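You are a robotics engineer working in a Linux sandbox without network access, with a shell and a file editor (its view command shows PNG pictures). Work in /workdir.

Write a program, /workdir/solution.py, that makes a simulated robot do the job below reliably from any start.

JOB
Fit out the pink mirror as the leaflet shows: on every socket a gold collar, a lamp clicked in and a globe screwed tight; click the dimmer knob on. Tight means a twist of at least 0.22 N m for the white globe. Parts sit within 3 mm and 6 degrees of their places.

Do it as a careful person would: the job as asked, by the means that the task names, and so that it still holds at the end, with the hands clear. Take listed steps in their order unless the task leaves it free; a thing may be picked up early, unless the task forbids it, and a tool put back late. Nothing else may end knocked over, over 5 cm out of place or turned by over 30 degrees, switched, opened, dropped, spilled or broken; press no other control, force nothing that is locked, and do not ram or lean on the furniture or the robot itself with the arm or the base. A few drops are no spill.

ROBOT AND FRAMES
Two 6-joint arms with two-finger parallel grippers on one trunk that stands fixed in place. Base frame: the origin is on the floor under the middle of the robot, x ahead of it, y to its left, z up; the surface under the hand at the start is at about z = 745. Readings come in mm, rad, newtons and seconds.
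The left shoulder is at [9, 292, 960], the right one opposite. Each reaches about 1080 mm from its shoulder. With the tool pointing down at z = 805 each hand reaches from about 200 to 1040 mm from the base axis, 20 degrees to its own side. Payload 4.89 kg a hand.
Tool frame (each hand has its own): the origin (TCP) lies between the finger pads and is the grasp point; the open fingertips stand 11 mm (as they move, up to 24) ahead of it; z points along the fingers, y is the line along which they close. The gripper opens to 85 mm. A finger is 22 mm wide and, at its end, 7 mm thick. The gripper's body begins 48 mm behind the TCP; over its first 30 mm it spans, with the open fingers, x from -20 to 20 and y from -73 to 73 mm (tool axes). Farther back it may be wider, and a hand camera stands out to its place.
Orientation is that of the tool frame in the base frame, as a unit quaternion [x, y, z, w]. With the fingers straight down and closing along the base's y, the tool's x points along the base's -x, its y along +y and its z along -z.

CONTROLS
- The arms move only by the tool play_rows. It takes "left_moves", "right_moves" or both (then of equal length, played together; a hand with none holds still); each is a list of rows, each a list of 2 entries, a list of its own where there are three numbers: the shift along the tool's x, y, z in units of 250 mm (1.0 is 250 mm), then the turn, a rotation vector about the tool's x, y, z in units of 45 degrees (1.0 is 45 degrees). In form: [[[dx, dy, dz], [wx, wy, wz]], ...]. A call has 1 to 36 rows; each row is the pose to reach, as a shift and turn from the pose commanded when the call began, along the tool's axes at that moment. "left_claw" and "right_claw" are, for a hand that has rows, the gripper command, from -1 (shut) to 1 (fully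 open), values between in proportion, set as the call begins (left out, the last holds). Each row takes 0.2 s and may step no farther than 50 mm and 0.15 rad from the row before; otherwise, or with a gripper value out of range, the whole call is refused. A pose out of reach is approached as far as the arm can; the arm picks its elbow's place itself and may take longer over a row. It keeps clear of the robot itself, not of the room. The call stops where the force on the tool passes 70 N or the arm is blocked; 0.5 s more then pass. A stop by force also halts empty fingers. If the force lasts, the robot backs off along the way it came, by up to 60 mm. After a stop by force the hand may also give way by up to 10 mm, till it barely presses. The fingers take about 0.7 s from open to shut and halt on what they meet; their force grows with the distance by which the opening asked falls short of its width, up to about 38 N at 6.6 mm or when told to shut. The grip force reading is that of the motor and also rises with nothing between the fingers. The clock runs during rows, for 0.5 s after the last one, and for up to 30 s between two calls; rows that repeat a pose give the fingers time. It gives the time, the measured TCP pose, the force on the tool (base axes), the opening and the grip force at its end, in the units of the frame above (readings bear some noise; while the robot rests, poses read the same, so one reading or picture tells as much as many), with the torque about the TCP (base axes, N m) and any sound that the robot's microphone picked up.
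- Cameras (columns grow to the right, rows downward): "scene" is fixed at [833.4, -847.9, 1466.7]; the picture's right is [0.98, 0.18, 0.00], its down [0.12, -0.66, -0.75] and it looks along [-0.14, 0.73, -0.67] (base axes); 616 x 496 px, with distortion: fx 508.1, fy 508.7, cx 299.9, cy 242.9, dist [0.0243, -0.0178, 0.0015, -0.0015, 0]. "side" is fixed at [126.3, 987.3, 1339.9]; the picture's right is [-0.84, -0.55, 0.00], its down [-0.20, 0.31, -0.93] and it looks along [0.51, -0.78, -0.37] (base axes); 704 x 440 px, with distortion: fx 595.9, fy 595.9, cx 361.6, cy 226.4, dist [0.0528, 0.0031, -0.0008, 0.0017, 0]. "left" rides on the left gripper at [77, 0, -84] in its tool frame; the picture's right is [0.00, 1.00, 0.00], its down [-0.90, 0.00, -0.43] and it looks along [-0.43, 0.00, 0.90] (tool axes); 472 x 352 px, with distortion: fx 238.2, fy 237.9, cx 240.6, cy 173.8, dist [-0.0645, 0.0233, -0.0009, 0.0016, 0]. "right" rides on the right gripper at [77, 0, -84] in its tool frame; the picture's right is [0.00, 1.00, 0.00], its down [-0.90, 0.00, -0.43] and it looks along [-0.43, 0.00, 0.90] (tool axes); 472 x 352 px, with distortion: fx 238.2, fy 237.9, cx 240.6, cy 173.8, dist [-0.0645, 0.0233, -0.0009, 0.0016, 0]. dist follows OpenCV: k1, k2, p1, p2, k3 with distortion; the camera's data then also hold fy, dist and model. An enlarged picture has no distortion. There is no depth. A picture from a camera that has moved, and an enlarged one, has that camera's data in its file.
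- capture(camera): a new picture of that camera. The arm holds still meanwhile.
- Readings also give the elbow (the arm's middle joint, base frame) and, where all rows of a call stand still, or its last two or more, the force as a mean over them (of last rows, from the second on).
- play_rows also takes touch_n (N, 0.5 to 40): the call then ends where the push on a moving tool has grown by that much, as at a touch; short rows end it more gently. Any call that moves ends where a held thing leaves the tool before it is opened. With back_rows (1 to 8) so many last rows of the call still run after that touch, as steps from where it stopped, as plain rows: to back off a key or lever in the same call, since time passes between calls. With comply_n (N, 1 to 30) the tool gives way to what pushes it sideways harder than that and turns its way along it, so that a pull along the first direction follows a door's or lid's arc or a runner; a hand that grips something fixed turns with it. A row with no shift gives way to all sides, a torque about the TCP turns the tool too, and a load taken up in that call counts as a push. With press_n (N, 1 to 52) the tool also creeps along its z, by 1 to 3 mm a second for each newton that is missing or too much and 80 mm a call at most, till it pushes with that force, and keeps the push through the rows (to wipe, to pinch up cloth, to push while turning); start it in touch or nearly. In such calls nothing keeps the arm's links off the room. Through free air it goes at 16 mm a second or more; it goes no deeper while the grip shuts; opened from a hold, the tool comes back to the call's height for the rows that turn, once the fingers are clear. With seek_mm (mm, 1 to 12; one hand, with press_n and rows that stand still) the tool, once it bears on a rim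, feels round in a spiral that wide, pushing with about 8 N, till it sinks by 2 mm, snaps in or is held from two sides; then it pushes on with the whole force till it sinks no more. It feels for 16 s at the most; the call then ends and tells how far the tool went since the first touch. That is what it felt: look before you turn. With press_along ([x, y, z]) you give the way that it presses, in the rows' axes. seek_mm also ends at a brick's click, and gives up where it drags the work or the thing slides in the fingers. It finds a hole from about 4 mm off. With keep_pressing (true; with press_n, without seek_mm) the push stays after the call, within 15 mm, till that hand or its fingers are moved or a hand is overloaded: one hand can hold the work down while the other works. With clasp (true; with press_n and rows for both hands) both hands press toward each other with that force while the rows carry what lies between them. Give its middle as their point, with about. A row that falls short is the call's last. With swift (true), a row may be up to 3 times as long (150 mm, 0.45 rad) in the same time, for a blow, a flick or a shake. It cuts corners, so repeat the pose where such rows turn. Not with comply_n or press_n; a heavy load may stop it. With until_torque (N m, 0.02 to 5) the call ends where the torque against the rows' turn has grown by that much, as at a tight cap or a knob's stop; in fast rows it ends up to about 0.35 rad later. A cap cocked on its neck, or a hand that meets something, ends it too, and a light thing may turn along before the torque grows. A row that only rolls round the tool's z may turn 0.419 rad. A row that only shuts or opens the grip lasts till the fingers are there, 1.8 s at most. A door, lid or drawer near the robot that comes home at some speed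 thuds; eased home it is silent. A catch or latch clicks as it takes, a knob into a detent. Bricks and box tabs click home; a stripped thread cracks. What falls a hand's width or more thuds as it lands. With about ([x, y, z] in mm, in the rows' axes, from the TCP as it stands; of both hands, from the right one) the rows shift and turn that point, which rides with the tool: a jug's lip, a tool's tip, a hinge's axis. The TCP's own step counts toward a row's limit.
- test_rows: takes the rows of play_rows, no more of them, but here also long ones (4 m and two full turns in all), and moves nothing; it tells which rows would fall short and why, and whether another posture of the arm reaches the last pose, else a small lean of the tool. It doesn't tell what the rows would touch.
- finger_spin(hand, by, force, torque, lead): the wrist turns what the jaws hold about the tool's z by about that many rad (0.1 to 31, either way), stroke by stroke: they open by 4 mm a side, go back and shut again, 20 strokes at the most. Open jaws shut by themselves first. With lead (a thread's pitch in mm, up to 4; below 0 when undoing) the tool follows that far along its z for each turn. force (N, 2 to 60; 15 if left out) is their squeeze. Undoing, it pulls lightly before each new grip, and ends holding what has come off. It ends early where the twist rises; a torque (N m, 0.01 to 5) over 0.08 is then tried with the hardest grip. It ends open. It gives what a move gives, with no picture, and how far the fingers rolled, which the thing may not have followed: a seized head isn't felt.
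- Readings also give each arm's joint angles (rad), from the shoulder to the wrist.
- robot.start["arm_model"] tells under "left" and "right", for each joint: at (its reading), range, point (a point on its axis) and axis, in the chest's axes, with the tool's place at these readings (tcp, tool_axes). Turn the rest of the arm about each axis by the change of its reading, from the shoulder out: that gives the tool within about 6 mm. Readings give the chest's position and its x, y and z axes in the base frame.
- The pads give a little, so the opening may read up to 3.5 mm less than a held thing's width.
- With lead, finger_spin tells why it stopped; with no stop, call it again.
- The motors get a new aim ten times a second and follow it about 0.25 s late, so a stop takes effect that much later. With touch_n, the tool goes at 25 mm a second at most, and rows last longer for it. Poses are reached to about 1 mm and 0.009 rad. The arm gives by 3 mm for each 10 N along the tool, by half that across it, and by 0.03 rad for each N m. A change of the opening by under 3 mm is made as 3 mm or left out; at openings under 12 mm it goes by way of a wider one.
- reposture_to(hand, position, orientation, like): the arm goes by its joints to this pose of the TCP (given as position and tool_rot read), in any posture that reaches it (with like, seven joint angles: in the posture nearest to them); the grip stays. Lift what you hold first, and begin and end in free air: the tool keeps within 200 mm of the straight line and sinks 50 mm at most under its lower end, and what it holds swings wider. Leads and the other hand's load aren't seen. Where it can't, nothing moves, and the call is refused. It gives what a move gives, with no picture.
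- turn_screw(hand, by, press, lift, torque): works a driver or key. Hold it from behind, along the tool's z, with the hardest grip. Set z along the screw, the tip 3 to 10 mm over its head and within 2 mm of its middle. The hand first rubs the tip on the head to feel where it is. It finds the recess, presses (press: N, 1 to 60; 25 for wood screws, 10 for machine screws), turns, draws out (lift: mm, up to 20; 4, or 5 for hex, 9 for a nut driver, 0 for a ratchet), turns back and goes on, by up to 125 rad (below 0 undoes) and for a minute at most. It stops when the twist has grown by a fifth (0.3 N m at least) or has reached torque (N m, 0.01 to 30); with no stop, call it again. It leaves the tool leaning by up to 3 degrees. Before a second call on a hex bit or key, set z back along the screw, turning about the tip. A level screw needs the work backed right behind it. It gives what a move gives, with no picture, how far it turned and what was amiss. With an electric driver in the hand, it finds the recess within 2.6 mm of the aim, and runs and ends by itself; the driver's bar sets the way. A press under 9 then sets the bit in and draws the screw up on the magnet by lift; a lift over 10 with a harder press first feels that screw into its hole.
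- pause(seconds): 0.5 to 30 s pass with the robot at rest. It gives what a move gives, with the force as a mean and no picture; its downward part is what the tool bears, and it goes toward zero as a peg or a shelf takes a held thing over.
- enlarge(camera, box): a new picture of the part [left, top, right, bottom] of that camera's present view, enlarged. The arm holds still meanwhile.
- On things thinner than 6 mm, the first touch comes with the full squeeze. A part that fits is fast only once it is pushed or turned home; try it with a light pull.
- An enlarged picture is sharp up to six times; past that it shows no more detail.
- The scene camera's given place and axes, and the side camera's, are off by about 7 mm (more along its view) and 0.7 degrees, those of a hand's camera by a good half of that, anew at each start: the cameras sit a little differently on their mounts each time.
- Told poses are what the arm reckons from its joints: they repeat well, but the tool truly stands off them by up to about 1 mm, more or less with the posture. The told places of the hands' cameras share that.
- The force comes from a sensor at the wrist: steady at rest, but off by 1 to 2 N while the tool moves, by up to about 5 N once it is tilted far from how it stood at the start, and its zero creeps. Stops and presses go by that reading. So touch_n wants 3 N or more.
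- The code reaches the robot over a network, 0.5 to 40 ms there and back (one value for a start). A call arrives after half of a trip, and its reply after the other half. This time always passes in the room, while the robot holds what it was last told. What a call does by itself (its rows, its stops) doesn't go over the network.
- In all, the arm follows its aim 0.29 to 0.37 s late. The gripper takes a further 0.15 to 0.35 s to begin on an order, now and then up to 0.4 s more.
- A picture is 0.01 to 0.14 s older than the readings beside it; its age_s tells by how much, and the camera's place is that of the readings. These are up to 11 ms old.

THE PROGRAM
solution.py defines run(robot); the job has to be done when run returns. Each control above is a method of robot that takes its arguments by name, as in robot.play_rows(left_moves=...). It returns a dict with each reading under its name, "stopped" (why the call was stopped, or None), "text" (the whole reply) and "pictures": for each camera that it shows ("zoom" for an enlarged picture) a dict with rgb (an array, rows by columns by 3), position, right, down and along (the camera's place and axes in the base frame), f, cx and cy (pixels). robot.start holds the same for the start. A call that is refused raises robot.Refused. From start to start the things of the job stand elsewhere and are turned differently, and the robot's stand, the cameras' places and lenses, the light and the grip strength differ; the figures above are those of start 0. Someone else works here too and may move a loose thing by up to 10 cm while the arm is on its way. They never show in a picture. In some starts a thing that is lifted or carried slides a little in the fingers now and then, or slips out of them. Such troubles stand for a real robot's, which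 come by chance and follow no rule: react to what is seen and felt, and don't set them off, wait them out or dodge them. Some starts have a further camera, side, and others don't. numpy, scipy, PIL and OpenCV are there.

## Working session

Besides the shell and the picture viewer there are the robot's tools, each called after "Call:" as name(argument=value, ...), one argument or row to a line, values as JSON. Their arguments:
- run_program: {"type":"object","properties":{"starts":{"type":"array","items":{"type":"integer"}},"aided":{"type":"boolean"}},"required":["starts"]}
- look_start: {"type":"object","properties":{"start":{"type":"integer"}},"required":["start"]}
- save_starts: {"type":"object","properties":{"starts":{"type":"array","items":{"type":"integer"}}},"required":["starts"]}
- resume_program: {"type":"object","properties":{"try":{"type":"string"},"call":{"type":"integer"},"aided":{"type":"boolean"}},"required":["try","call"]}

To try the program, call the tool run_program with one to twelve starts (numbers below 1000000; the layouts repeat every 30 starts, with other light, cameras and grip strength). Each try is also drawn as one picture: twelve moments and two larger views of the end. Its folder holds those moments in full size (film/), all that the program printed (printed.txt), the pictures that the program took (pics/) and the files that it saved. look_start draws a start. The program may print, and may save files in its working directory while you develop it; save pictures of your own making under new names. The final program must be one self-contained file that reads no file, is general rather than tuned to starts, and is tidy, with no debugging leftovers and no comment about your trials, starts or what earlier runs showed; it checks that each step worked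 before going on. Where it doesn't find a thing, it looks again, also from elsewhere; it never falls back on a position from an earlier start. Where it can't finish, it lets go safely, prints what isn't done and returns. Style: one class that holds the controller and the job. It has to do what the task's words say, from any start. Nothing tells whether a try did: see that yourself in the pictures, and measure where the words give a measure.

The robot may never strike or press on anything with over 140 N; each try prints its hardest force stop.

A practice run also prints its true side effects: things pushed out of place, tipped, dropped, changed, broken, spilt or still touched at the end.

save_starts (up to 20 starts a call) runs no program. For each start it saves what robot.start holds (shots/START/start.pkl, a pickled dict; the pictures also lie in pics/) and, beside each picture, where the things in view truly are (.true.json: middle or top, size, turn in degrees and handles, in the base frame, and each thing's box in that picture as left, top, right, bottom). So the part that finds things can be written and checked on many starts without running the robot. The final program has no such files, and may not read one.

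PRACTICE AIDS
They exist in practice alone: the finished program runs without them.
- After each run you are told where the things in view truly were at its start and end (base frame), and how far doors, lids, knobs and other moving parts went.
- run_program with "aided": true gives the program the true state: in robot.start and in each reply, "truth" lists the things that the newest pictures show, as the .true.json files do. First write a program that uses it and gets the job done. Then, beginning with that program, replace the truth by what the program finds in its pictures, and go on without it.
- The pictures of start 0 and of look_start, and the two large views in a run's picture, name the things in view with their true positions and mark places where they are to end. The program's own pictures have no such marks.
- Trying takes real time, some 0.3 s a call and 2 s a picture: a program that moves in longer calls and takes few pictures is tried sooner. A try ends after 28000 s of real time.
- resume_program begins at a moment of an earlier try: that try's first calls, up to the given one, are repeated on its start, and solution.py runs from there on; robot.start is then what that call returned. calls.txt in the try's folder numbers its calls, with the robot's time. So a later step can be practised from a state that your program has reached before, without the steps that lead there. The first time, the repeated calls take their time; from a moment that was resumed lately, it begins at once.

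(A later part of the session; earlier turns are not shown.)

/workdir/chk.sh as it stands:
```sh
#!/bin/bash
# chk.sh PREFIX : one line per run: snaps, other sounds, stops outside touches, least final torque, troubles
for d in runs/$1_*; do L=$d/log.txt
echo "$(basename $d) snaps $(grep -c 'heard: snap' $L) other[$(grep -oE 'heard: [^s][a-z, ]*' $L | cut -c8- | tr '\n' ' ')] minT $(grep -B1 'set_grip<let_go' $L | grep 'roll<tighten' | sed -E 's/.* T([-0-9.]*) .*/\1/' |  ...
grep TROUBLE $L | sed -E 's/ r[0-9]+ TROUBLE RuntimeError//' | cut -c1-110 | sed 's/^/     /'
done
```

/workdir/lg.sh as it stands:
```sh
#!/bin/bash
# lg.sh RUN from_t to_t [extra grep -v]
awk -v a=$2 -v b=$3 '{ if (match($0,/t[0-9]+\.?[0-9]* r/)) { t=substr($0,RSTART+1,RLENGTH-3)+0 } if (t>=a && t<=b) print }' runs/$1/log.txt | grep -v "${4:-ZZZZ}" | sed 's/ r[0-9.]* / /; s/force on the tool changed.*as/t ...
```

Call:
run_program(
  starts=[174,175,176,177,178,179,180,181,182,183,184,196],
)

```text
start 174: the program ran to its end; ended at 1267 s after 804 calls; force stops 0; side effects: none; picture: runs/048_start174/film.png
truly, at the start (base frame, mm): pink vanity mirror middle [755.0, -40.0, 779.0], turned -90.0 degrees; gold collar middle [880.0, 305.0, 758.0], turned -90.0 degrees; gold collar middle [944.0, 299.0, 756.0], turned 32.0 degrees; gold collar middle [844.0, 150.0, 758.0], turned -68.0 degrees; gold collar middle [939.0, 213.0, 757.0], turned -64.0 degrees; gold collar middle [817.0, 231.0, 758.0], turned -92.0 degrees; gold collar middle [770.0, 163.0, 758.0], turned 6.0 degrees; yellow lamp capsule middle [734.0, 269.0, 761.0], turned 159.0 degrees; white globe middle [860.0, -240.0, 781.0], turned -90.0 degrees; yellow lamp capsule middle [725.0, 233.0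, 774.0], turned -90.0 degrees; white globe middle [897.0, -298.0, 775.0], turned 11.0 degrees; yellow lamp capsule middle [725.0, 161.0, 774.0], turned -90.0 degrees; white globe middle [877.0, -461.0, 766.0], turned 150.0 degrees; yellow lamp capsule middle [565.0, 153.0, 752.0], turned 4.0 degrees; white globe middle [766.0, -221.0, 775.0], turned 5.0 degrees; yellow lamp capsule middle [634.0, 339.0, 761.0], turned 176.0 degrees
truly, at the end (base frame, mm): pink vanity mirror middle [757.0, -40.0, 779.0], turned -90.0 degrees; gold collar middle [757.0, -155.0, 788.0], turned -114.0 degrees; gold collar middle [835.0, -156.0, 788.0], turned -12.0 degrees; gold collar middle [679.0, 75.0, 788.0], turned -68.0 degrees; gold collar middle [680.0, -156.0, 788.0], turned -88.0 degrees; gold collar middle [756.0, 75.0, 788.0], turned -103.0 degrees; gold collar middle [835.0, 76.0, 788.0], turned -3.0 degrees; yellow lamp capsule middle [678.0, 74.0, 814.0], turned 88.0 degrees; white globe middle [835.0, -155.0, 820.0], turned -10.0 degrees; yellow lamp capsule middle [834.0, 75.0, 814.0], turned -90.0 degrees; white globe middle [678.0, 74.0, 820.0], turned -118.0 degrees; yellow lamp capsule middle [835.0, -155.0, 814.0], turned -91.0 degrees; white globe middle [756.0, 75.0, 820.0], turned -115.0 degrees; yellow lamp capsule middle [756.0, 75.0, 814.0], turned 91.0 degrees; white globe middle [834.0, 75.0, 820.0], turned -142.0 degrees; yellow lamp capsule middle [757.0, -155.0, 814.0], turned 89.0 degrees
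Mishap: the globe is not where it was
Mishap: the globe is no longer there
The mirror is fitted out.
sim 1267.1 real 1481 mishaps 2

start 175: the program ran to its end; ended at 1328 s after 815 calls; force stops 0; side effects: none; picture: runs/048_start175/film.png
truly, at the start (base frame, mm): pink vanity mirror middle [605.0, -40.0, 779.0], turned -90.0 degrees; gold collar middle [694.0, 326.0, 758.0], turned 60.0 degrees; gold collar middle [730.0, 233.0, 758.0], turned -90.0 degrees; gold collar middle [730.0, 161.0, 758.0], turned -90.0 degrees; gold collar middle [794.0, 285.0, 756.0], turned -171.0 degrees; gold collar middle [656.0, 233.0, 758.0], turned -90.0 degrees; gold collar middle [663.0, 147.0, 758.0], turned 53.0 degrees; yellow lamp capsule middle [622.0, 316.0, 761.0], turned 15.0 degrees; white globe middle [744.0, -223.0, 775.0], turned 72.0 degrees; yellow lamp capsule middle [596.0, 211.0, 761.0], turned -71.0 degrees; white globe middle [839.0, -312.0, 768.0], turned 104.0 degrees; yellow lamp capsule middle [596.0, 174.0, 761.0], turned -1.0 degrees; white globe middle [687.0, -346.0, 775.0], turned 16.0 degrees; yellow lamp capsule middle [524.0, 332.0, 761.0], turned 29.0 degrees; white globe middle [625.0, -240.0, 781.0], turned -90.0 degrees; yellow lamp capsule middle [426.0, 225.0, 752.0], turned -81.0 degrees
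truly, at the end (base frame, mm): pink vanity mirror middle [604.0, -39.0, 779.0], turned -90.0 degrees; gold collar middle [605.0, -154.0, 788.0], turned 28.0 degrees; gold collar middle [526.0, 76.0, 788.0], turned -111.0 degrees; gold collar middle [682.0, 76.0, 788.0], turned -97.0 degrees; gold collar middle [526.0, -155.0, 788.0], turned 153.0 degrees; gold collar middle [604.0, 76.0, 788.0], turned -107.0 degrees; gold collar middle [681.0, -154.0, 788.0], turned 32.0 degrees; yellow lamp capsule middle [682.0, -154.0, 814.0], turned 90.0 degrees; white globe middle [682.0, -154.0, 820.0], turned 85.0 degrees; yellow lamp capsule middle [526.0, 76.0, 814.0], turned 89.0 degrees; white globe middle [526.0, 76.0, 820.0], turned 98.0 degrees; yellow lamp capsule middle [526.0, -154.0, 814.0], turned -90.0 degrees; white globe middle [604.0, 76.0, 820.0], turned -147.0 degrees; yellow lamp capsule middle [604.0, -154.0, 814.0], turned -91.0 degrees; white globe middle [682.0, 76.0, 820.0], turned -4.0 degrees; yellow lamp capsule middle [604.0, 76.0, 814.0], turned 90.0 degrees
The mirror is fitted out.
sim 1328.1 real 1527 mishaps 0

start 176: the program ran to its end; ended at 1302 s after 793 calls; force stops 0; side effects: none; picture: runs/048_start176/film.png
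truly, at the start (base frame, mm): pink vanity mirror middle [705.0, 10.0, 779.0], turned -90.0 degrees; gold collar middle [897.0, 386.0, 755.0], turned -143.0 degrees; gold collar middle [830.0, 283.0, 758.0], turned -90.0 degrees; gold collar middle [830.0, 211.0, 758.0], turned -90.0 degrees; gold collar middle [756.0, 355.0, 758.0], turned -90.0 degrees; gold collar middle [768.0, 294.0, 758.0], turned -85.0 degrees; gold collar middle [765.0, 212.0, 758.0], turned 13.0 degrees; yellow lamp capsule middle [704.0, 312.0, 761.0], turned -32.0 degrees; white globe middle [844.0, -184.0, 775.0], turned 145.0 degrees; yellow lamp capsule middle [675.0, 283.0, 774.0], turned -90.0 degrees; white globe middle [915.0, -268.0, 766.0], turned 132.0 degrees; yellow lamp capsule middle [675.0, 211.0, 774.0], turned -90.0 degrees; white globe middle [939.0, -430.0, 767.0], turned -37.0 degrees; yellow lamp capsule middle [546.0, 327.0, 752.0], turned -140.0 degrees; white globe middle [725.0, -190.0, 781.0], turned -90.0 degrees; yellow lamp capsule middle [547.0, 106.0, 752.0], turned -168.0 degrees
truly, at the end (base frame, mm): pink vanity mirror middle [704.0, 10.0, 779.0], turned -90.0 degrees; gold collar middle [705.0, 126.0, 788.0], turned 157.0 degrees; gold collar middle [783.0, 125.0, 788.0], turned -98.0 degrees; gold collar middle [782.0, -105.0, 788.0], turned -111.0 degrees; gold collar middle [626.0, 126.0, 788.0], turned -118.0 degrees; gold collar middle [626.0, -104.0, 788.0], turned -99.0 degrees; gold collar middle [703.0, -104.0, 788.0], turned -12.0 degrees; yellow lamp capsule middle [705.0, 125.0, 814.0], turned 85.0 degrees; white globe middle [783.0, 125.0, 820.0], turned -138.0 degrees; yellow lamp capsule middle [783.0, 125.0, 814.0], turned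 -91.0 degrees; white globe middle [704.0, -105.0, 820.0], turned -156.0 degrees; yellow lamp capsule middle [782.0, -105.0, 814.0], turned -91.0 degrees; white globe middle [705.0, 125.0, 820.0], turned 112.0 degrees; yellow lamp capsule middle [627.0, 126.0, 814.0], turned -91.0 degrees; white globe middle [782.0, -105.0, 820.0], turned -17.0 degrees; yellow lamp capsule middle [704.0, -105.0, 814.0], turned 89.0 degrees
The mirror is fitted out.
sim 1302.2 real 1455 mishaps 0

start 177: the program ran to its end; ended at 1262 s after 797 calls; force stops 0; side effects: none; picture: runs/048_start177/film.png
truly, at the start (base frame, mm): pink vanity mirror middle [705.0, -40.0, 779.0], turned -90.0 degrees; gold collar middle [861.0, 346.0, 757.0], turned 168.0 degrees; gold collar middle [883.0, 231.0, 758.0], turned -10.0 degrees; gold collar middle [830.0, 161.0, 758.0], turned -90.0 degrees; gold collar middle [736.0, 323.0, 758.0], turned -143.0 degrees; gold collar middle [787.0, 256.0, 758.0], turned -10.0 degrees; gold collar middle [756.0, 161.0, 758.0], turned -90.0 degrees; yellow lamp capsule middle [698.0, 222.0, 761.0], turned 4.0 degrees; white globe middle [857.0, -179.0, 775.0], turned -80.0 degrees; yellow lamp capsule middle [793.0, 388.0, 753.0], turned -71.0 degrees; white globe middle [842.0, -355.0, 775.0], turned 148.0 degrees; yellow lamp capsule middle [675.0, 161.0, 774.0], turned -90.0 degrees; white globe middle [748.0, -509.0, 766.0], turned -42.0 degrees; yellow lamp capsule middle [538.0, 223.0, 752.0], turned -7.0 degrees; white globe middle [845.0, -262.0, 775.0], turned -166.0 degrees; yellow lamp capsule middle [582.0, 310.0, 761.0], turned -28.0 degrees
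truly, at the end (base frame, mm): pink vanity mirror middle [706.0, -40.0, 779.0], turned -90.0 degrees; gold collar middle [628.0, 75.0, 788.0], turned -137.0 degrees; gold collar middle [705.0, -155.0, 788.0], turned -37.0 degrees; gold collar middle [784.0, 74.0, 788.0], turned -100.0 degrees; gold collar middle [707.0, 75.0, 788.0], turned -162.0 degrees; gold collar middle [628.0, -155.0, 788.0], turned -40.0 degrees; gold collar middle [784.0, -155.0, 788.0], turned -115.0 degrees; yellow lamp capsule middle [628.0, 75.0, 814.0], turned 90.0 degrees; white globe middle [784.0, -155.0, 820.0], turned 145.0 degrees; yellow lamp capsule middle [706.0, 75.0, 814.0], turned 89.0 degrees; white globe middle [706.0, -155.0, 820.0], turned -129.0 degrees; yellow lamp capsule middle [784.0, -155.0, 814.0], turned -86.0 degrees; white globe middle [706.0, 75.0, 820.0], turned 62.0 degrees; yellow lamp capsule middle [628.0, -155.0, 814.0], turned 90.0 degrees; white globe middle [628.0, -155.0, 820.0], turned -134.0 degrees; yellow lamp capsule middle [784.0, 75.0, 814.0], turned -90.0 degrees
Mishap: the fingers met something beside the collar
The mirror is fitted out.
sim 1262.0 real 1468 mishaps 1

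start 178: the program ran to its end; ended at 1249 s after 753 calls; force stops 0; side effects: none; picture: runs/048_start178/film.png
truly, at the start (base frame, mm): pink vanity mirror middle [731.0, 66.0, 779.0], turned -92.0 degrees; gold collar middle [878.0, 450.0, 755.0], turned -56.0 degrees; gold collar middle [830.0, 333.0, 758.0], turned -90.0 degrees; gold collar middle [827.0, 271.0, 758.0], turned 111.0 degrees; gold collar middle [770.0, 415.0, 758.0], turned -6.0 degrees; gold collar middle [756.0, 333.0, 758.0], turned -90.0 degrees; gold collar middle [722.0, 275.0, 758.0], turned -106.0 degrees; yellow lamp capsule middle [720.0, 381.0, 761.0], turned 162.0 degrees; white globe middle [849.0, -132.0, 775.0], turned -149.0 degrees; yellow lamp capsule middle [836.0, 473.0, 753.0], turned -90.0 degrees; white globe middle [942.0, -307.0, 766.0], turned -161.0 degrees; yellow lamp capsule middle [705.0, 411.0, 761.0], turned -115.0 degrees; white globe middle [805.0, -236.0, 775.0], turned 61.0 degrees; yellow lamp capsule middle [581.0, 278.0, 761.0], turned -24.0 degrees; white globe middle [711.0, -124.0, 775.0], turned -105.0 degrees; yellow lamp capsule middle [531.0, 201.0, 752.0], turned -122.0 degrees
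truly, at the end (base frame, mm): pink vanity mirror middle [730.0, 67.0, 779.0], turned -92.0 degrees; gold collar middle [648.0, -45.0, 788.0], turned 174.0 degrees; gold collar middle [656.0, 185.0, 788.0], turned -112.0 degrees; gold collar middle [726.0, -48.0, 788.0], turned 121.0 degrees; gold collar middle [811.0, 179.0, 788.0], turned -24.0 degrees; gold collar middle [804.0, -50.0, 788.0], turned -122.0 degrees; gold collar middle [734.0, 182.0, 788.0], turned -111.0 degrees; yellow lamp capsule middle [734.0, 182.0, 814.0], turned 90.0 degrees; white globe middle [812.0, 179.0, 820.0], turned -137.0 degrees; yellow lamp capsule middle [726.0, -48.0, 814.0], turned -94.0 degrees; white globe middle [726.0, -48.0, 820.0], turned 62.0 degrees; yellow lamp capsule middle [656.0, 184.0, 814.0], turned 88.0 degrees; white globe middle [734.0, 182.0, 820.0], turned -136.0 degrees; yellow lamp capsule middle [812.0, 179.0, 814.0], turned -91.0 degrees; white globe middle [804.0, -51.0, 820.0], turned -144.0 degrees; yellow lamp capsule middle [804.0, -51.0, 814.0], turned 88.0 degrees
The mirror is fitted out.
sim 1248.6 real 1435 mishaps 0

start 179: the program ran to its end; ended at 1216 s after 755 calls; force stops 0; side effects: none; picture: runs/048_start179/film.png
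truly, at the start (base frame, mm): pink vanity mirror middle [705.0, 10.0, 779.0], turned -90.0 degrees; gold collar middle [858.0, 374.0, 758.0], turned 104.0 degrees; gold collar middle [873.0, 274.0, 758.0], turned -136.0 degrees; gold collar middle [830.0, 211.0, 758.0], turned -90.0 degrees; gold collar middle [737.0, 345.0, 758.0], turned -40.0 degrees; gold collar middle [756.0, 283.0, 758.0], turned -90.0 degrees; gold collar middle [732.0, 207.0, 758.0], turned -101.0 degrees; yellow lamp capsule middle [801.0, 287.0, 761.0], turned 102.0 degrees; white globe middle [810.0, -190.0, 781.0], turned -90.0 degrees; yellow lamp capsule middle [700.0, 274.0, 761.0], turned -163.0 degrees; white globe middle [796.0, -410.0, 766.0], turned -146.0 degrees; yellow lamp capsule middle [675.0, 211.0, 774.0], turned -90.0 degrees; white globe middle [867.0, -437.0, 766.0], turned -60.0 degrees; yellow lamp capsule middle [642.0, 181.0, 761.0], turned -93.0 degrees; white globe middle [725.0, -190.0, 781.0], turned -90.0 degrees; yellow lamp capsule middle [650.0, 345.0, 761.0], turned 140.0 degrees
truly, at the end (base frame, mm): pink vanity mirror middle [706.0, 11.0, 779.0], turned -90.0 degrees; gold collar middle [705.0, -104.0, 788.0], turned 65.0 degrees; gold collar middle [785.0, 126.0, 788.0], turned -144.0 degrees; gold collar middle [783.0, -104.0, 788.0], turned -111.0 degrees; gold collar middle [628.0, 126.0, 788.0], turned -69.0 degrees; gold collar middle [628.0, -104.0, 788.0], turned -118.0 degrees; gold collar middle [707.0, 126.0, 788.0], turned -110.0 degrees; yellow lamp capsule middle [707.0, 126.0, 814.0], turned 90.0 degrees; white globe middle [784.0, -105.0, 820.0], turned 8.0 degrees; yellow lamp capsule middle [628.0, -104.0, 814.0], turned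 91.0 degrees; white globe middle [628.0, -104.0, 820.0], turned -133.0 degrees; yellow lamp capsule middle [784.0, -105.0, 814.0], turned -92.0 degrees; white globe middle [706.0, -104.0, 820.0], turned 16.0 degrees; yellow lamp capsule middle [785.0, 125.0, 814.0], turned -91.0 degrees; white globe middle [785.0, 125.0, 820.0], turned 22.0 degrees; yellow lamp capsule middle [629.0, 126.0, 814.0], turned 90.0 degrees
Mishap: the right hand did not get the lamp
The mirror is fitted out.
sim 1216.0 real 1430 mishaps 1

start 180: the program ran to its end; ended at 1307 s after 813 calls; force stops 0; side effects: none; picture: runs/048_start180/film.png
truly, at the start (base frame, mm): pink vanity mirror middle [755.0, -40.0, 779.0], turned -90.0 degrees; gold collar middle [919.0, 333.0, 758.0], turned -170.0 degrees; gold collar middle [919.0, 240.0, 758.0], turned 84.0 degrees; gold collar middle [880.0, 161.0, 758.0], turned -90.0 degrees; gold collar middle [806.0, 305.0, 758.0], turned -90.0 degrees; gold collar middle [806.0, 233.0, 758.0], turned -90.0 degrees; gold collar middle [780.0, 150.0, 758.0], turned 141.0 degrees; yellow lamp capsule middle [855.0, 271.0, 761.0], turned -19.0 degrees; white globe middle [898.0, -241.0, 775.0], turned -172.0 degrees; yellow lamp capsule middle [747.0, 268.0, 761.0], turned -56.0 degrees; white globe middle [863.0, -339.0, 775.0], turned -94.0 degrees; yellow lamp capsule middle [727.0, 143.0, 761.0], turned 53.0 degrees; white globe middle [879.0, -467.0, 766.0], turned -59.0 degrees; yellow lamp capsule middle [643.0, 244.0, 761.0], turned 15.0 degrees; white globe middle [775.0, -240.0, 781.0], turned -90.0 degrees; yellow lamp capsule middle [586.0, 124.0, 752.0], turned 160.0 degrees
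truly, at the end (base frame, mm): pink vanity mirror middle [754.0, -39.0, 779.0], turned -91.0 degrees; gold collar middle [677.0, 77.0, 788.0], turned 160.0 degrees; gold collar middle [833.0, 75.0, 788.0], turned 75.0 degrees; gold collar middle [753.0, -154.0, 788.0], turned -115.0 degrees; gold collar middle [675.0, -153.0, 788.0], turned -119.0 degrees; gold collar middle [755.0, 76.0, 788.0], turned -102.0 degrees; gold collar middle [832.0, -155.0, 788.0], turned 135.0 degrees; yellow lamp capsule middle [831.0, -155.0, 814.0], turned 90.0 degrees; white globe middle [833.0, 75.0, 820.0], turned -140.0 degrees; yellow lamp capsule middle [755.0, 76.0, 814.0], turned 89.0 degrees; white globe middle [755.0, 76.0, 820.0], turned -147.0 degrees; yellow lamp capsule middle [753.0, -154.0, 814.0], turned 90.0 degrees; white globe middle [753.0, -154.0, 820.0], turned -158.0 degrees; yellow lamp capsule middle [675.0, -154.0, 814.0], turned -90.0 degrees; white globe middle [831.0, -155.0, 820.0], turned -25.0 degrees; yellow lamp capsule middle [833.0, 75.0, 814.0], turned -91.0 degrees
The mirror is fitted out.
sim 1307.1 real 1476 mishaps 0

start 181: the program ran to its end; ended at 1324 s after 809 calls; force stops 0; side effects: none; picture: runs/048_start181/film.png
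truly, at the start (base frame, mm): pink vanity mirror middle [605.0, 10.0, 779.0], turned -90.0 degrees; gold collar middle [720.0, 264.0, 758.0], turned 179.0 degrees; gold collar middle [575.0, 250.0, 758.0], turned -1.0 degrees; gold collar middle [740.0, 201.0, 758.0], turned -179.0 degrees; gold collar middle [656.0, 355.0, 758.0], turned -90.0 degrees; gold collar middle [644.0, 292.0, 758.0], turned 150.0 degrees; gold collar middle [639.0, 204.0, 758.0], turned 75.0 degrees; yellow lamp capsule middle [581.0, 320.0, 761.0], turned -133.0 degrees; white globe middle [727.0, -192.0, 775.0], turned 170.0 degrees; yellow lamp capsule middle [804.0, 328.0, 752.0], turned -35.0 degrees; white globe middle [611.0, -299.0, 775.0], turned -122.0 degrees; yellow lamp capsule middle [796.0, 276.0, 754.0], turned -85.0 degrees; white globe middle [714.0, -293.0, 775.0], turned 26.0 degrees; yellow lamp capsule middle [480.0, 204.0, 761.0], turned -1.0 degrees; white globe middle [625.0, -190.0, 781.0], turned -90.0 degrees; yellow lamp capsule middle [437.0, 321.0, 752.0], turned -163.0 degrees
truly, at the end (base frame, mm): pink vanity mirror middle [605.0, 8.0, 779.0], turned -90.0 degrees; gold collar middle [605.0, 123.0, 788.0], turned -166.0 degrees; gold collar middle [527.0, -106.0, 788.0], turned -84.0 degrees; gold collar middle [683.0, -107.0, 788.0], turned -176.0 degrees; gold collar middle [527.0, 124.0, 788.0], turned -94.0 degrees; gold collar middle [605.0, -107.0, 788.0], turned 179.0 degrees; gold collar middle [683.0, 123.0, 788.0], turned 71.0 degrees; yellow lamp capsule middle [606.0, 123.0, 814.0], turned 89.0 degrees; white globe middle [683.0, -107.0, 820.0], turned 173.0 degrees; yellow lamp capsule middle [527.0, -107.0, 814.0], turned 90.0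 degrees; white globe middle [605.0, -107.0, 820.0], turned 169.0 degrees; yellow lamp capsule middle [528.0, 123.0, 814.0], turned -89.0 degrees; white globe middle [528.0, 123.0, 820.0], turned -179.0 degrees; yellow lamp capsule middle [684.0, 123.0, 814.0], turned 90.0 degrees; white globe middle [684.0, 123.0, 820.0], turned -36.0 degrees; yellow lamp capsule middle [605.0, -107.0, 814.0], turned 86.0 degrees
Mishap: the fingers met something beside the collar
Mishap: the collar is no longer there
The mirror is fitted out.
sim 1324.5 real 1466 mishaps 2

start 182: the program ran to its end; ended at 1395 s after 853 calls; force stops 0; side effects: none; picture: runs/048_start182/film.png
truly, at the start (base frame, mm): pink vanity mirror middle [762.0, -61.0, 779.0], turned -11.0 degrees; gold collar middle [886.0, 277.0, 758.0], turned -173.0 degrees; gold collar middle [927.0, 174.0, 758.0], turned -139.0 degrees; gold collar middle [880.0, 111.0, 758.0], turned -90.0 degrees; gold collar middle [806.0, 255.0, 758.0], turned -90.0 degrees; gold collar middle [813.0, 175.0, 758.0], turned -73.0 degrees; gold collar middle [806.0, 111.0, 758.0], turned -90.0 degrees; yellow lamp capsule middle [725.0, 255.0, 774.0], turned -90.0 degrees; white globe middle [832.0, -274.0, 775.0], turned 79.0 degrees; yellow lamp capsule middle [966.0, 260.0, 753.0], turned 118.0 degrees; white globe middle [798.0, -443.0, 775.0], turned 1.0 degrees; yellow lamp capsule middle [736.0, 314.0, 752.0], turned -38.0 degrees; white globe middle [768.0, -381.0, 775.0], turned 128.0 degrees; yellow lamp capsule middle [596.0, 142.0, 752.0], turned 77.0 degrees; white globe middle [775.0, -290.0, 781.0], turned -90.0 degrees; yellow lamp capsule middle [712.0, 324.0, 753.0], turned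 161.0 degrees
truly, at the end (base frame, mm): pink vanity mirror middle [730.0, -74.0, 779.0], turned -11.0 degrees; gold collar middle [828.0, -172.0, 788.0], turned 143.0 degrees; gold collar middle [603.0, -130.0, 788.0], turned -170.0 degrees; gold collar middle [617.0, -53.0, 788.0], turned -116.0 degrees; gold collar middle [631.0, 25.0, 788.0], turned -110.0 degrees; gold collar middle [857.0, -18.0, 788.0], turned -87.0 degrees; gold collar middle [843.0, -95.0, 788.0], turned -98.0 degrees; yellow lamp capsule middle [857.0, -18.0, 814.0], turned 170.0 degrees; white globe middle [631.0, 24.0, 820.0], turned -154.0 degrees; yellow lamp capsule middle [631.0, 24.0, 814.0], turned 169.0 degrees; white globe middle [617.0, -53.0, 820.0], turned -158.0 degrees; yellow lamp capsule middle [602.0, -130.0, 814.0], turned 170.0 degrees; white globe middle [602.0, -130.0, 820.0], turned -164.0 degrees; yellow lamp capsule middle [843.0, -95.0, 814.0], turned 170.0 degrees; white globe middle [857.0, -18.0, 820.0], turned -16.0 degrees; yellow lamp capsule middle [617.0, -53.0, 814.0], turned 170.0 degrees
The mirror is fitted out.
sim 1394.8 real 1568 mishaps 0

start 183: the program ran to its end; ended at 1317 s after 822 calls; force stops 0; side effects: none; picture: runs/048_start183/film.png
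truly, at the start (base frame, mm): pink vanity mirror middle [655.0, -40.0, 779.0], turned -90.0 degrees; gold collar middle [811.0, 337.0, 758.0], turned 94.0 degrees; gold collar middle [823.0, 239.0, 758.0], turned -132.0 degrees; gold collar middle [780.0, 161.0, 758.0], turned -90.0 degrees; gold collar middle [673.0, 317.0, 758.0], turned 94.0 degrees; gold collar middle [741.0, 239.0, 758.0], turned 81.0 degrees; gold collar middle [684.0, 171.0, 758.0], turned -111.0 degrees; yellow lamp capsule middle [625.0, 305.0, 774.0], turned -90.0 degrees; white globe middle [760.0, -240.0, 781.0], turned -90.0 degrees; yellow lamp capsule middle [628.0, 344.0, 760.0], turned 96.0 degrees; white globe middle [749.0, -482.0, 766.0], turned 117.0 degrees; yellow lamp capsule middle [631.0, 275.0, 761.0], turned 139.0 degrees; white globe middle [748.0, -364.0, 775.0], turned 154.0 degrees; yellow lamp capsule middle [499.0, 104.0, 752.0], turned -174.0 degrees; white globe middle [675.0, -240.0, 781.0], turned -90.0 degrees; yellow lamp capsule middle [550.0, 383.0, 752.0], turned -57.0 degrees
truly, at the end (base frame, mm): pink vanity mirror middle [657.0, -40.0, 779.0], turned -90.0 degrees; gold collar middle [578.0, 74.0, 788.0], turned 68.0 degrees; gold collar middle [735.0, -155.0, 788.0], turned -157.0 degrees; gold collar middle [656.0, 75.0, 788.0], turned -104.0 degrees; gold collar middle [579.0, -155.0, 788.0], turned 60.0 degrees; gold collar middle [657.0, -155.0, 788.0], turned 52.0 degrees; gold collar middle [735.0, 76.0, 788.0], turned -119.0 degrees; yellow lamp capsule middle [734.0, 75.0, 814.0], turned -90.0 degrees; white globe middle [734.0, 75.0, 820.0], turned 17.0 degrees; yellow lamp capsule middle [656.0, 75.0, 814.0], turned 92.0 degrees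; white globe middle [656.0, 75.0, 820.0], turned -119.0 degrees; yellow lamp capsule middle [579.0, -156.0, 814.0], turned 90.0 degrees; white globe middle [657.0, -155.0, 820.0], turned -133.0 degrees; yellow lamp capsule middle [578.0, 74.0, 814.0], turned -91.0 degrees; white globe middle [735.0, -155.0, 820.0], turned 8.0 degrees; yellow lamp capsule middle [735.0, -155.0, 814.0], turned 89.0 degrees
Mishap: the lamp is not where it was
The mirror is fitted out.
sim 1317.0 real 1530 mishaps 1

start 184: the program ran to its end; ended at 1230 s after 768 calls; force stops 0; side effects: none; picture: runs/048_start184/film.png
truly, at the start (base frame, mm): pink vanity mirror middle [655.0, 60.0, 779.0], turned -90.0 degrees; gold collar middle [847.0, 387.0, 755.0], turned 29.0 degrees; gold collar middle [780.0, 333.0, 758.0], turned -90.0 degrees; gold collar middle [780.0, 261.0, 758.0], turned -90.0 degrees; gold collar middle [728.0, 412.0, 758.0], turned 6.0 degrees; gold collar middle [630.0, 437.0, 758.0], turned -123.0 degrees; gold collar middle [706.0, 261.0, 758.0], turned -90.0 degrees; yellow lamp capsule middle [656.0, 292.0, 761.0], turned 93.0 degrees; white globe middle [771.0, -130.0, 775.0], turned 4.0 degrees; yellow lamp capsule middle [655.0, 369.0, 761.0], turned 81.0 degrees; white globe middle [752.0, -375.0, 766.0], turned -159.0 degrees; yellow lamp capsule middle [651.0, 324.0, 761.0], turned 2.0 degrees; white globe middle [874.0, -201.0, 766.0], turned -2.0 degrees; yellow lamp capsule middle [533.0, 291.0, 761.0], turned -21.0 degrees; white globe middle [675.0, -140.0, 781.0], turned -90.0 degrees; yellow lamp capsule middle [527.0, 228.0, 761.0], turned -32.0 degrees
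truly, at the end (base frame, mm): pink vanity mirror middle [655.0, 61.0, 779.0], turned -90.0 degrees; gold collar middle [576.0, -53.0, 788.0], turned -12.0 degrees; gold collar middle [654.0, -54.0, 788.0], turned -154.0 degrees; gold collar middle [733.0, 176.0, 788.0], turned -95.0 degrees; gold collar middle [654.0, 176.0, 788.0], turned -91.0 degrees; gold collar middle [577.0, 177.0, 788.0], turned 123.0 degrees; gold collar middle [733.0, -54.0, 788.0], turned -139.0 degrees; yellow lamp capsule middle [576.0, -54.0, 814.0], turned 89.0 degrees; white globe middle [732.0, -54.0, 820.0], turned 65.0 degrees; yellow lamp capsule middle [654.0, -54.0, 814.0], turned 89.0 degrees; white globe middle [654.0, -54.0, 820.0], turned 172.0 degrees; yellow lamp capsule middle [577.0, 176.0, 814.0], turned 89.0 degrees; white globe middle [576.0, -54.0, 820.0], turned 163.0 degrees; yellow lamp capsule middle [655.0, 176.0, 814.0], turned -92.0 degrees; white globe middle [733.0, 176.0, 820.0], turned -32.0 degrees; yellow lamp capsule middle [733.0, 176.0, 814.0], turned -91.0 degrees
Mishap: the left hand did not get the collar
Mishap: the left hand was stopped: stopped in row 2 (left hand): the held thing left the tool; the commanded pose is now the measured one
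The mirror is fitted out.
sim 1229.8 real 1418 mishaps 2

start 196: the program ran to its end; ended at 1359 s after 826 calls; force stops 0; side effects: none; picture: runs/048_start196/film.png
truly, at the start (base frame, mm): pink vanity mirror middle [705.0, 10.0, 779.0], turned -90.0 degrees; gold collar middle [845.0, 344.0, 758.0], turned 175.0 degrees; gold collar middle [830.0, 283.0, 758.0], turned -90.0 degrees; gold collar middle [830.0, 211.0, 758.0], turned -90.0 degrees; gold collar middle [756.0, 355.0, 758.0], turned -90.0 degrees; gold collar middle [731.0, 285.0, 758.0], turned -123.0 degrees; gold collar middle [742.0, 197.0, 758.0], turned 131.0 degrees; yellow lamp capsule middle [838.0, 401.0, 752.0], turned 101.0 degrees; white globe middle [810.0, -190.0, 781.0], turned -90.0 degrees; yellow lamp capsule middle [907.0, 238.0, 753.0], turned -155.0 degrees; white globe middle [718.0, -352.0, 775.0], turned -140.0 degrees; yellow lamp capsule middle [675.0, 211.0, 774.0], turned -90.0 degrees; white globe middle [900.0, -247.0, 770.0], turned -104.0 degrees; yellow lamp capsule middle [533.0, 224.0, 753.0], turned 105.0 degrees; white globe middle [725.0, -190.0, 781.0], turned -90.0 degrees; yellow lamp capsule middle [531.0, 265.0, 752.0], turned 163.0 degrees
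truly, at the end (base frame, mm): pink vanity mirror middle [705.0, 10.0, 779.0], turned -90.0 degrees; gold collar middle [627.0, -104.0, 788.0], turned 102.0 degrees; gold collar middle [627.0, 126.0, 788.0], turned -103.0 degrees; gold collar middle [782.0, -105.0, 788.0], turned -111.0 degrees; gold collar middle [783.0, 126.0, 788.0], turned -112.0 degrees; gold collar middle [704.0, -104.0, 788.0], turned -147.0 degrees; gold collar middle [705.0, 126.0, 788.0], turned 151.0 degrees; yellow lamp capsule middle [627.0, -104.0, 814.0], turned 90.0 degrees; white globe middle [783.0, -105.0, 820.0], turned -20.0 degrees; yellow lamp capsule middle [628.0, 126.0, 814.0], turned 88.0 degrees; white globe middle [627.0, -104.0, 820.0], turned -159.0 degrees; yellow lamp capsule middle [783.0, -105.0, 814.0], turned -89.0 degrees; white globe middle [628.0, 126.0, 820.0], turned 147.0 degrees; yellow lamp capsule middle [784.0, 125.0, 814.0], turned 90.0 degrees; white globe middle [784.0, 125.0, 820.0], turned -4.0 degrees; yellow lamp capsule middle [705.0, -105.0, 814.0], turned 90.0 degrees
The mirror is fitted out.
sim 1358.6 real 1552 mishaps 0
```

```bash
cd /workdir; ./chk.sh 048 | cut -c1-170; grep -h "leaflet" runs/048_*/log.txt | awk 'NR%2==0' | cut -c1-70
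```

```text
048_start174 snaps 7 other[] minT 0.39 of 6 seeks 4 reinstalls 0 nudges 1 slid 0 maxcost 9.1
     @t804 the globe is not where it was
     @t1123 the globe is no longer there
048_start175 snaps 7 other[] minT 0.36 of 6 seeks 3 reinstalls 0 nudges 0 slid 0 maxcost 7.8
048_start176 snaps 7 other[] minT 0.36 of 6 seeks 1 reinstalls 0 nudges 0 slid 0 maxcost 7.3
048_start177 snaps 7 other[] minT 0.37 of 6 seeks 4 reinstalls 0 nudges 0 slid 0 maxcost 63.7
     @t229 the fingers met something beside the collar
048_start178 snaps 7 other[] minT 0.36 of 6 seeks 1 reinstalls 0 nudges 0 slid 0 maxcost 15.9
048_start179 snaps 7 other[] minT 0.37 of 6 seeks 1 reinstalls 0 nudges 0 slid 0 maxcost 17.1
     @t530 the right hand did not get the lamp
048_start180 snaps 7 other[] minT 0.38 of 6 seeks 4 reinstalls 0 nudges 0 slid 1 maxcost 9.3
048_start181 snaps 7 other[] minT 0.42 of 6 seeks 2 reinstalls 0 nudges 0 slid 0 maxcost 12.1
     @t128 the fingers met something beside the collar
     @t238 the collar is no longer there
048_start182 snaps 7 other[] minT 0.36 of 6 seeks 3 reinstalls 0 nudges 1 slid 0 maxcost 11.5
048_start183 snaps 7 other[] minT 0.36 of 6 seeks 3 reinstalls 0 nudges 0 slid 0 maxcost 4.3
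     @t323 the lamp is not where it was
048_start184 snaps 7 other[] minT 0.36 of 6 seeks 0 reinstalls 0 nudges 0 slid 1 maxcost 7.3
     @t129 the left hand did not get the collar
     @t130 the left hand was stopped: stopped in row 2 (left hand): the held thing left the tool; the commanded pos
048_start196 snaps 7 other[] minT 0.36 of 6 seeks 2 reinstalls 0 nudges 0 slid 0 maxcost 45.0
@t58 r66 leaflet [ 0.7  0.1 -9. ] -0.4 0.6937860799485462
@t58 r57 leaflet [ 2.5 15.9 -9. ] -1.0 0.520246445380275
@t58 r77 leaflet [ 0.   0.1 -9. ] -0.5 0.5810010891148968
@t57 r74 leaflet [ 10.2 -11.9  -9. ] 0.1 0.46182934974632606
@t59 r53 leaflet [ 2.1 -1.1 -9. ] -0.3 0.497092006840359
@t58 r69 leaflet [-2.5  1.7 -9. ] 0.2 0.5986048599256346
@t59 r78 leaflet [ 1.2  5.8 -9. ] -1.0 0.5795125546285538
@t57 r74 leaflet [  1.  -10.7  -9. ] 0.4 0.5583117738398764
@t59 r64 leaflet [ 1.7  1.4 -9. ] -0.3 0.4904674887290238
@t60 r72 leaflet [ 0.9  0.8 -9. ] -0.4 0.596303984281628
@t58 r52 leaflet [-0.7 48.8 -9. ] 0.4 0.5855520912177865
@t59 r55 leaflet [-2.8  0.5 -9. ] -0.2 0.6718938614635136
```

View /workdir/runs/048_start182/film.png

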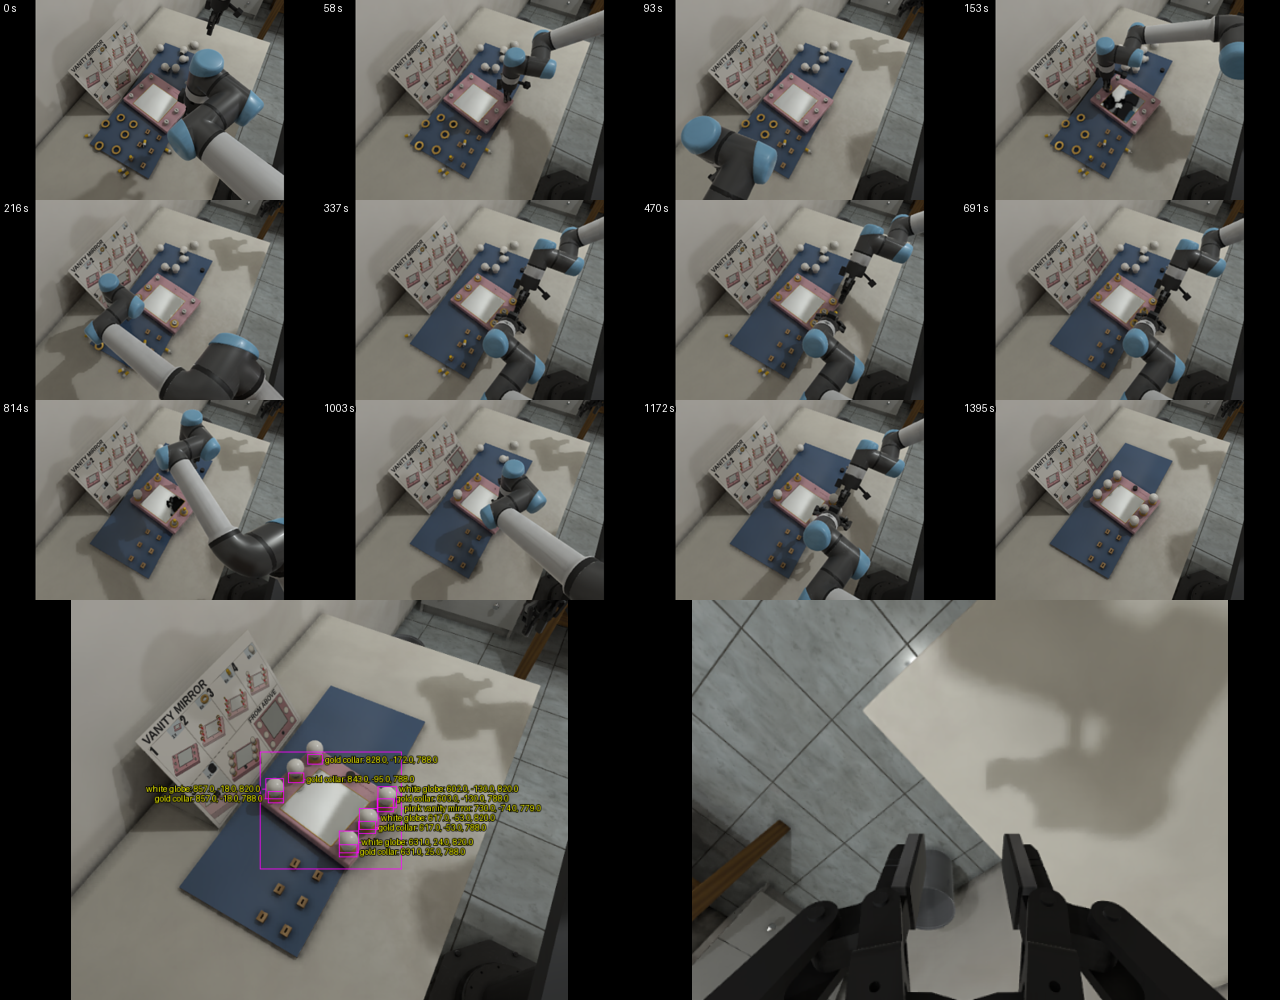

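```bash
cd /workdir && for r in 177:212:250 181:112:150 179:505:560 184:115:150; do IFS=: read a b c <<< "$r"; echo "== $a"; W=175 ./lg.sh 048_start$a $b $c 'travel<\|park<\|settle<line\|middle\|short' | head -24; done
```

```text
== 177
 #165 t215.9 feel<lower l n6 touch_n=5 p[627.3 -155.8 806.4] F[0.6 1.4 0.4] T0.01 w40.7/33 q-0.17 row 6 (left) touch w 
 #166 t217.2 set_grip<let_go l n1 claw=0.26 p[627.3 -155.8 806.3] F[0.7 1.2 -0.2] T0.0 w53.6/0 q-0.17 
 #167 t218.2 back_off<let_go l n2 p[627.5 -156.5 851.3] F[0.0 -0.4 -0.6] T0.0 w53.6/0 q-0.17 
 FIT37 is_on collar q0.72 d[-0.1 0.3 0. ] tilt0.0
@t218 DONE
@t218 fit_one collar vacant [4] known 1 ck 218.2
 STOCK38 c[862 345 749] 0 q0.37
@t224 nudge left collar [861.7 344.8 749.1]
@t224 nudged False [0. 0. 0.]
@t224 pick collar [861.7 344.8 749.1] tilt 0 left fit cost 63.7 lean 0 open 54 place 4
 FIT39 pick collar q0.29 d[-0.5 0.3 0. ] tilt0.0
 #175 t229.3 feel<pick l n10 touch_n=5 p[861.3 344.7 773.6] F[0.7 1.6 1.2] T0.0 w54.4/0 q-0.07 row 10 (left) touch 
@t229 TROUBLE RuntimeError the fingers met something beside the collar
 #176 t230.3 back_off<free_hands l n2 p[861.4 344.7 818.8] F[0.6 0.6 -0.2] T-0.01 w54.4/0 q-0.07 
@t230 fit_one collar vacant [4] known 1 ck 230.3
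 STOCK40 c[861 345 757] 21 q0.50; l[785 383 750] 93 q0.47
@t234 pick collar [861.1 344.9 757.1] tilt 21 left fit cost 3.1 lean 21 open 54 place 4
 FIT41 pick collar q0.66 d[-0.1 0.4 -0. ] tilt0.7
 #183 t241.6 feel<pick l n10 touch_n=5 p[860.1 352.4 774.6] F[-0.2 0.6 -0.8] T0.02 w54.4/0 q-1.22 
 #184 t243.4 set_grip<close_on l n1 claw=-1.0 p[860.1 352.5 774.6] F[-0.3 0.6 -0.9] T0.02 w40.0/32 q-1.22 
 #185 t244.3 pick<pick l n1 p[860.0 352.1 820.0] F[-0.5 0.3 -1.2] T0.03 w40.0/32 q-1.22 
@t244 held left [-0.6 -0. 25. ] axis [ 0.3 0.3 -57.3] blade -11
@t244 install left 4 ck 244.3
 FIT42 hover SOCKET q0.66 d[1.1 0.4 0. ] tilt0.0
== 181
 FIT15 hover SOCKET q0.69 d[-0.5 0.4 0. ] tilt0.0
 FIT16 gauge collar q0.68 d[0. 0.5 1.7] tilt0.3
@t113 held right [ 0. 0.4 24.8] axis [ 0.3 -0. -57.3] blade -135
 #92 t116.5 feel<lower r n6 touch_n=5 p[682.7 125.3 808.1] F[-0.3 -0.4 0.7] T0.02 w40.8/29 q-0.17 row 6 (right) touch 
 #93 t117.7 set_grip<let_go r n1 claw=0.27 p[682.7 125.2 808.1] F[-0.2 -0.6 0.3] T0.0 w54.1/0 q-0.17 
 #94 t118.8 back_off<let_go r n2 p[683.0 125.3 852.8] F[-0.3 -0.7 0.4] T0.0 w54.1/0 q-0.17 
 FIT17 is_on collar q0.74 d[-0.3 -0.4 -0. ] tilt0.0
@t119 DONE
@t119 fit_one collar vacant [1 2 3 4 5] known 5 ck 118.8
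 STOCK18 l[586 313 761] 93 q0.65; h[513 283 764] 0 q0.64; c[575 250 760] 0 q0.64; h[575 282 764] 0 q0.56; h[574 211 764] 0 q0.53
@t123 pick collar [574.6 249.8 759.6] tilt 0 right fit cost -0.3 lean 0 open 54 place 1
 FIT19 pick collar q0.71 d[-0.3 0.1 -0. ] tilt0.0
 #102 t128.2 feel<pick r n10 touch_n=5 p[573.6 249.5 783.0] F[0.2 -0.1 1.6] T0.0 w54.1/1 q-0.29 row 10 (right) touch 
@t128 TROUBLE RuntimeError the fingers met something beside the collar
 #103 t129.2 back_off<free_hands r n2 p[574.3 249.5 828.0] F[0.2 -0.2 0.1] T0.0 w54.1/0 q-0.29 
@t129 fit_one collar vacant [1 2 3 4 5] known 5 ck 129.2
 STOCK20 c[720 264 760] 0 q0.61; c[741 201 760] 0 q0.60; l[805 277 752] 93 q0.50
@t142 pick collar [740.5 200.8 759.6] tilt 0 left fit cost -0.3 lean 0 open 54 place 1
 FIT21 pick collar q0.76 d[-0.2 0.3 -0. ] tilt0.0
 #111 t146.9 feel<pick l n10 touch_n=5 p[740.1 201.2 777.3] F[0.1 0.1 1.0] T0.03 w54.4/0 q-0.14 
 #112 t148.7 set_grip<close_on l n1 claw=-1.0 p[740.1 201.3 777.0] F[0.6 -0.4 0.5] T0.03 w39.6/29 q-0.14 
 #113 t149.5 pick<pick l n1 p[740.0 201.6 821.9] F[0.7 0.2 -0.9] T0.02 w39.6/28 q-0.14 
@t150 held left [-0.2 0. 23.4] axis [ -0.1 -0.1 -57.3] blade 165
@t150 install left 1 ck 149.5
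== 179
 STOCK79 h[613 355 764] 0 q0.63; h[675 283 764] 0 q0.61; h[613 283 764] 0 q0.57; h[675 355 764] 0 q0.55; l[654 353 761] 93 q0.55
@t514 pick lamp [654. 352.5 760.7] tilt 93 right shift cost 17.1 lean 24 open 28 place None
 FIT80 pick lamp q0.71 d[-0.6 -0.2 0. ] tilt0.4
 #352 t528.0 feel<pick r n10 touch_n=5 p[639.9 323.1 780.9] F[-0.7 -0.7 0.3] T-0.02 w28.1/0 q-0.51 
 #353 t529.5 set_grip<close_on r n1 claw=-1.0 p[640.4 322.4 785.8] F[-0.3 -3.6 8.2] T0.02 w2.4/35 q-0.51 
@t530 TROUBLE RuntimeError the right hand did not get the lamp
 #354 t530.5 back_off<free_hands r n2 p[634.8 306.6 821.6] F[-0.5 0.4 -0.3] T-0.06 w2.4/36 q-0.52 
@t530 fit_one lamp vacant [4] known 1 ck 530.5
 STOCK81 h[613 355 764] 0 q0.71; l[642 332 761] 93 q0.70; h[675 284 764] 0 q0.68; h[674 355 764] 0 q0.63
@t536 pick lamp [642.1 332.2 760.7] tilt 93 left pass cost 0.0 lean 0 open 28 place 4
 FIT82 pick lamp q0.74 d[ 0.6 -1. 0. ] tilt0.4
 #364 t550.4 feel<pick l n10 touch_n=5 p[636.8 314.3 779.7] F[-0.1 -0.1 1.0] T0.0 w28.1/0 q1.17 
 #365 t551.9 set_grip<close_on l n1 claw=-1.0 p[636.8 314.3 779.6] F[-0.1 -0.1 0.5] T-0.01 w14.8/42 q1.18 
 #366 t552.8 pick<pick l n1 p[637.0 314.3 824.6] F[-0.1 0.2 0.3] T-0.03 w14.8/42 q1.18 
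@t553 held left [ 0. 0. 18.] axis [-57.2 -0.2 2.9] blade 3
== 184
 #91 t115.8 set_grip<let_go l n1 claw=0.24 p[732.5 174.4 807.2] F[-0.2 0.7 0.4] T0.02 w52.8/0 q-0.19 
 #92 t116.9 back_off<let_go l n2 p[732.6 174.6 852.1] F[0.4 0.7 -0.1] T-0.01 w52.8/0 q-0.19 
 FIT17 is_on collar q0.70 d[-0.4 -0. -0. ] tilt0.0
@t117 DONE
@t117 fit_one collar vacant [1 2 3 4 5] known 5 ck 116.9
 STOCK18 c[848 387 756] 17 q0.74; c[780 333 759] 0 q0.70
@t122 pick collar [779.8 332.5 759.1] tilt 0 left fit cost -0.3 lean 0 open 54 place 1
 FIT19 pick collar q0.75 d[ 0.3 -0.1 -0. ] tilt0.0
 #100 t127.1 feel<pick l n10 touch_n=5 p[780.2 332.0 776.6] F[0.2 0.5 0.5] T0.01 w54.4/0 q-0.06 
 #101 t129.4 set_grip<close_on l n1 claw=-1.0 p[780.2 331.7 777.3] F[0.2 0.6 2.6] T0.01 w0.0/27 q-0.06 
@t129 TROUBLE RuntimeError the left hand did not get the collar
 #102 t130.1 back_off<free_hands l n2 p[780.4 331.8 821.2] F[-0.2 0.3 -0.4] T-0.01 w0.0/29 q-0.06 row 2 (left) held thing left the tool; the commanded p 
@t130 TROUBLE RuntimeError the left hand was stopped: stopped in row 2 (left hand): the held thing left the tool; the commanded pose is now the measured one
@t130 fit_one collar vacant [1 2 3 4 5] known 5 ck 130.1
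 STOCK20 c[706 261 759] 0 q0.67; l[664 294 760] 93 q0.58
@t135 pick collar [705.7 260.5 759.1] tilt 0 left fit cost -0.3 lean 0 open 54 place 1
 FIT21 pick collar q0.73 d[ 0.3 -0.1 -0. ] tilt0.0
 #109 t140.9 feel<pick l n10 touch_n=5 p[705.9 260.3 777.2] F[0.2 1.0 0.4] T0.01 w54.4/0 q-0.23 
 #110 t142.8 set_grip<close_on l n1 claw=-1.0 p[705.9 260.3 777.2] F[0.0 0.8 0.4] T0.01 w39.6/37 q-0.23 
 #111 t143.6 pick<pick l n1 p[705.8 260.4 822.2] F[-0.1 0.5 -0.2] T-0.01 w39.6/37 q-0.23 
@t144 held left [-0.1 0. 24.1] axis [ 0.1 -0. -57.3] blade 165
@t144 install left 1 ck 143.6
 FIT22 hover SOCKET q0.76 d[0.6 0. 0. ] tilt0.0
 FIT23 gauge collar q0.68 d[ 0.1 -0.1 5.1] tilt0.4
```

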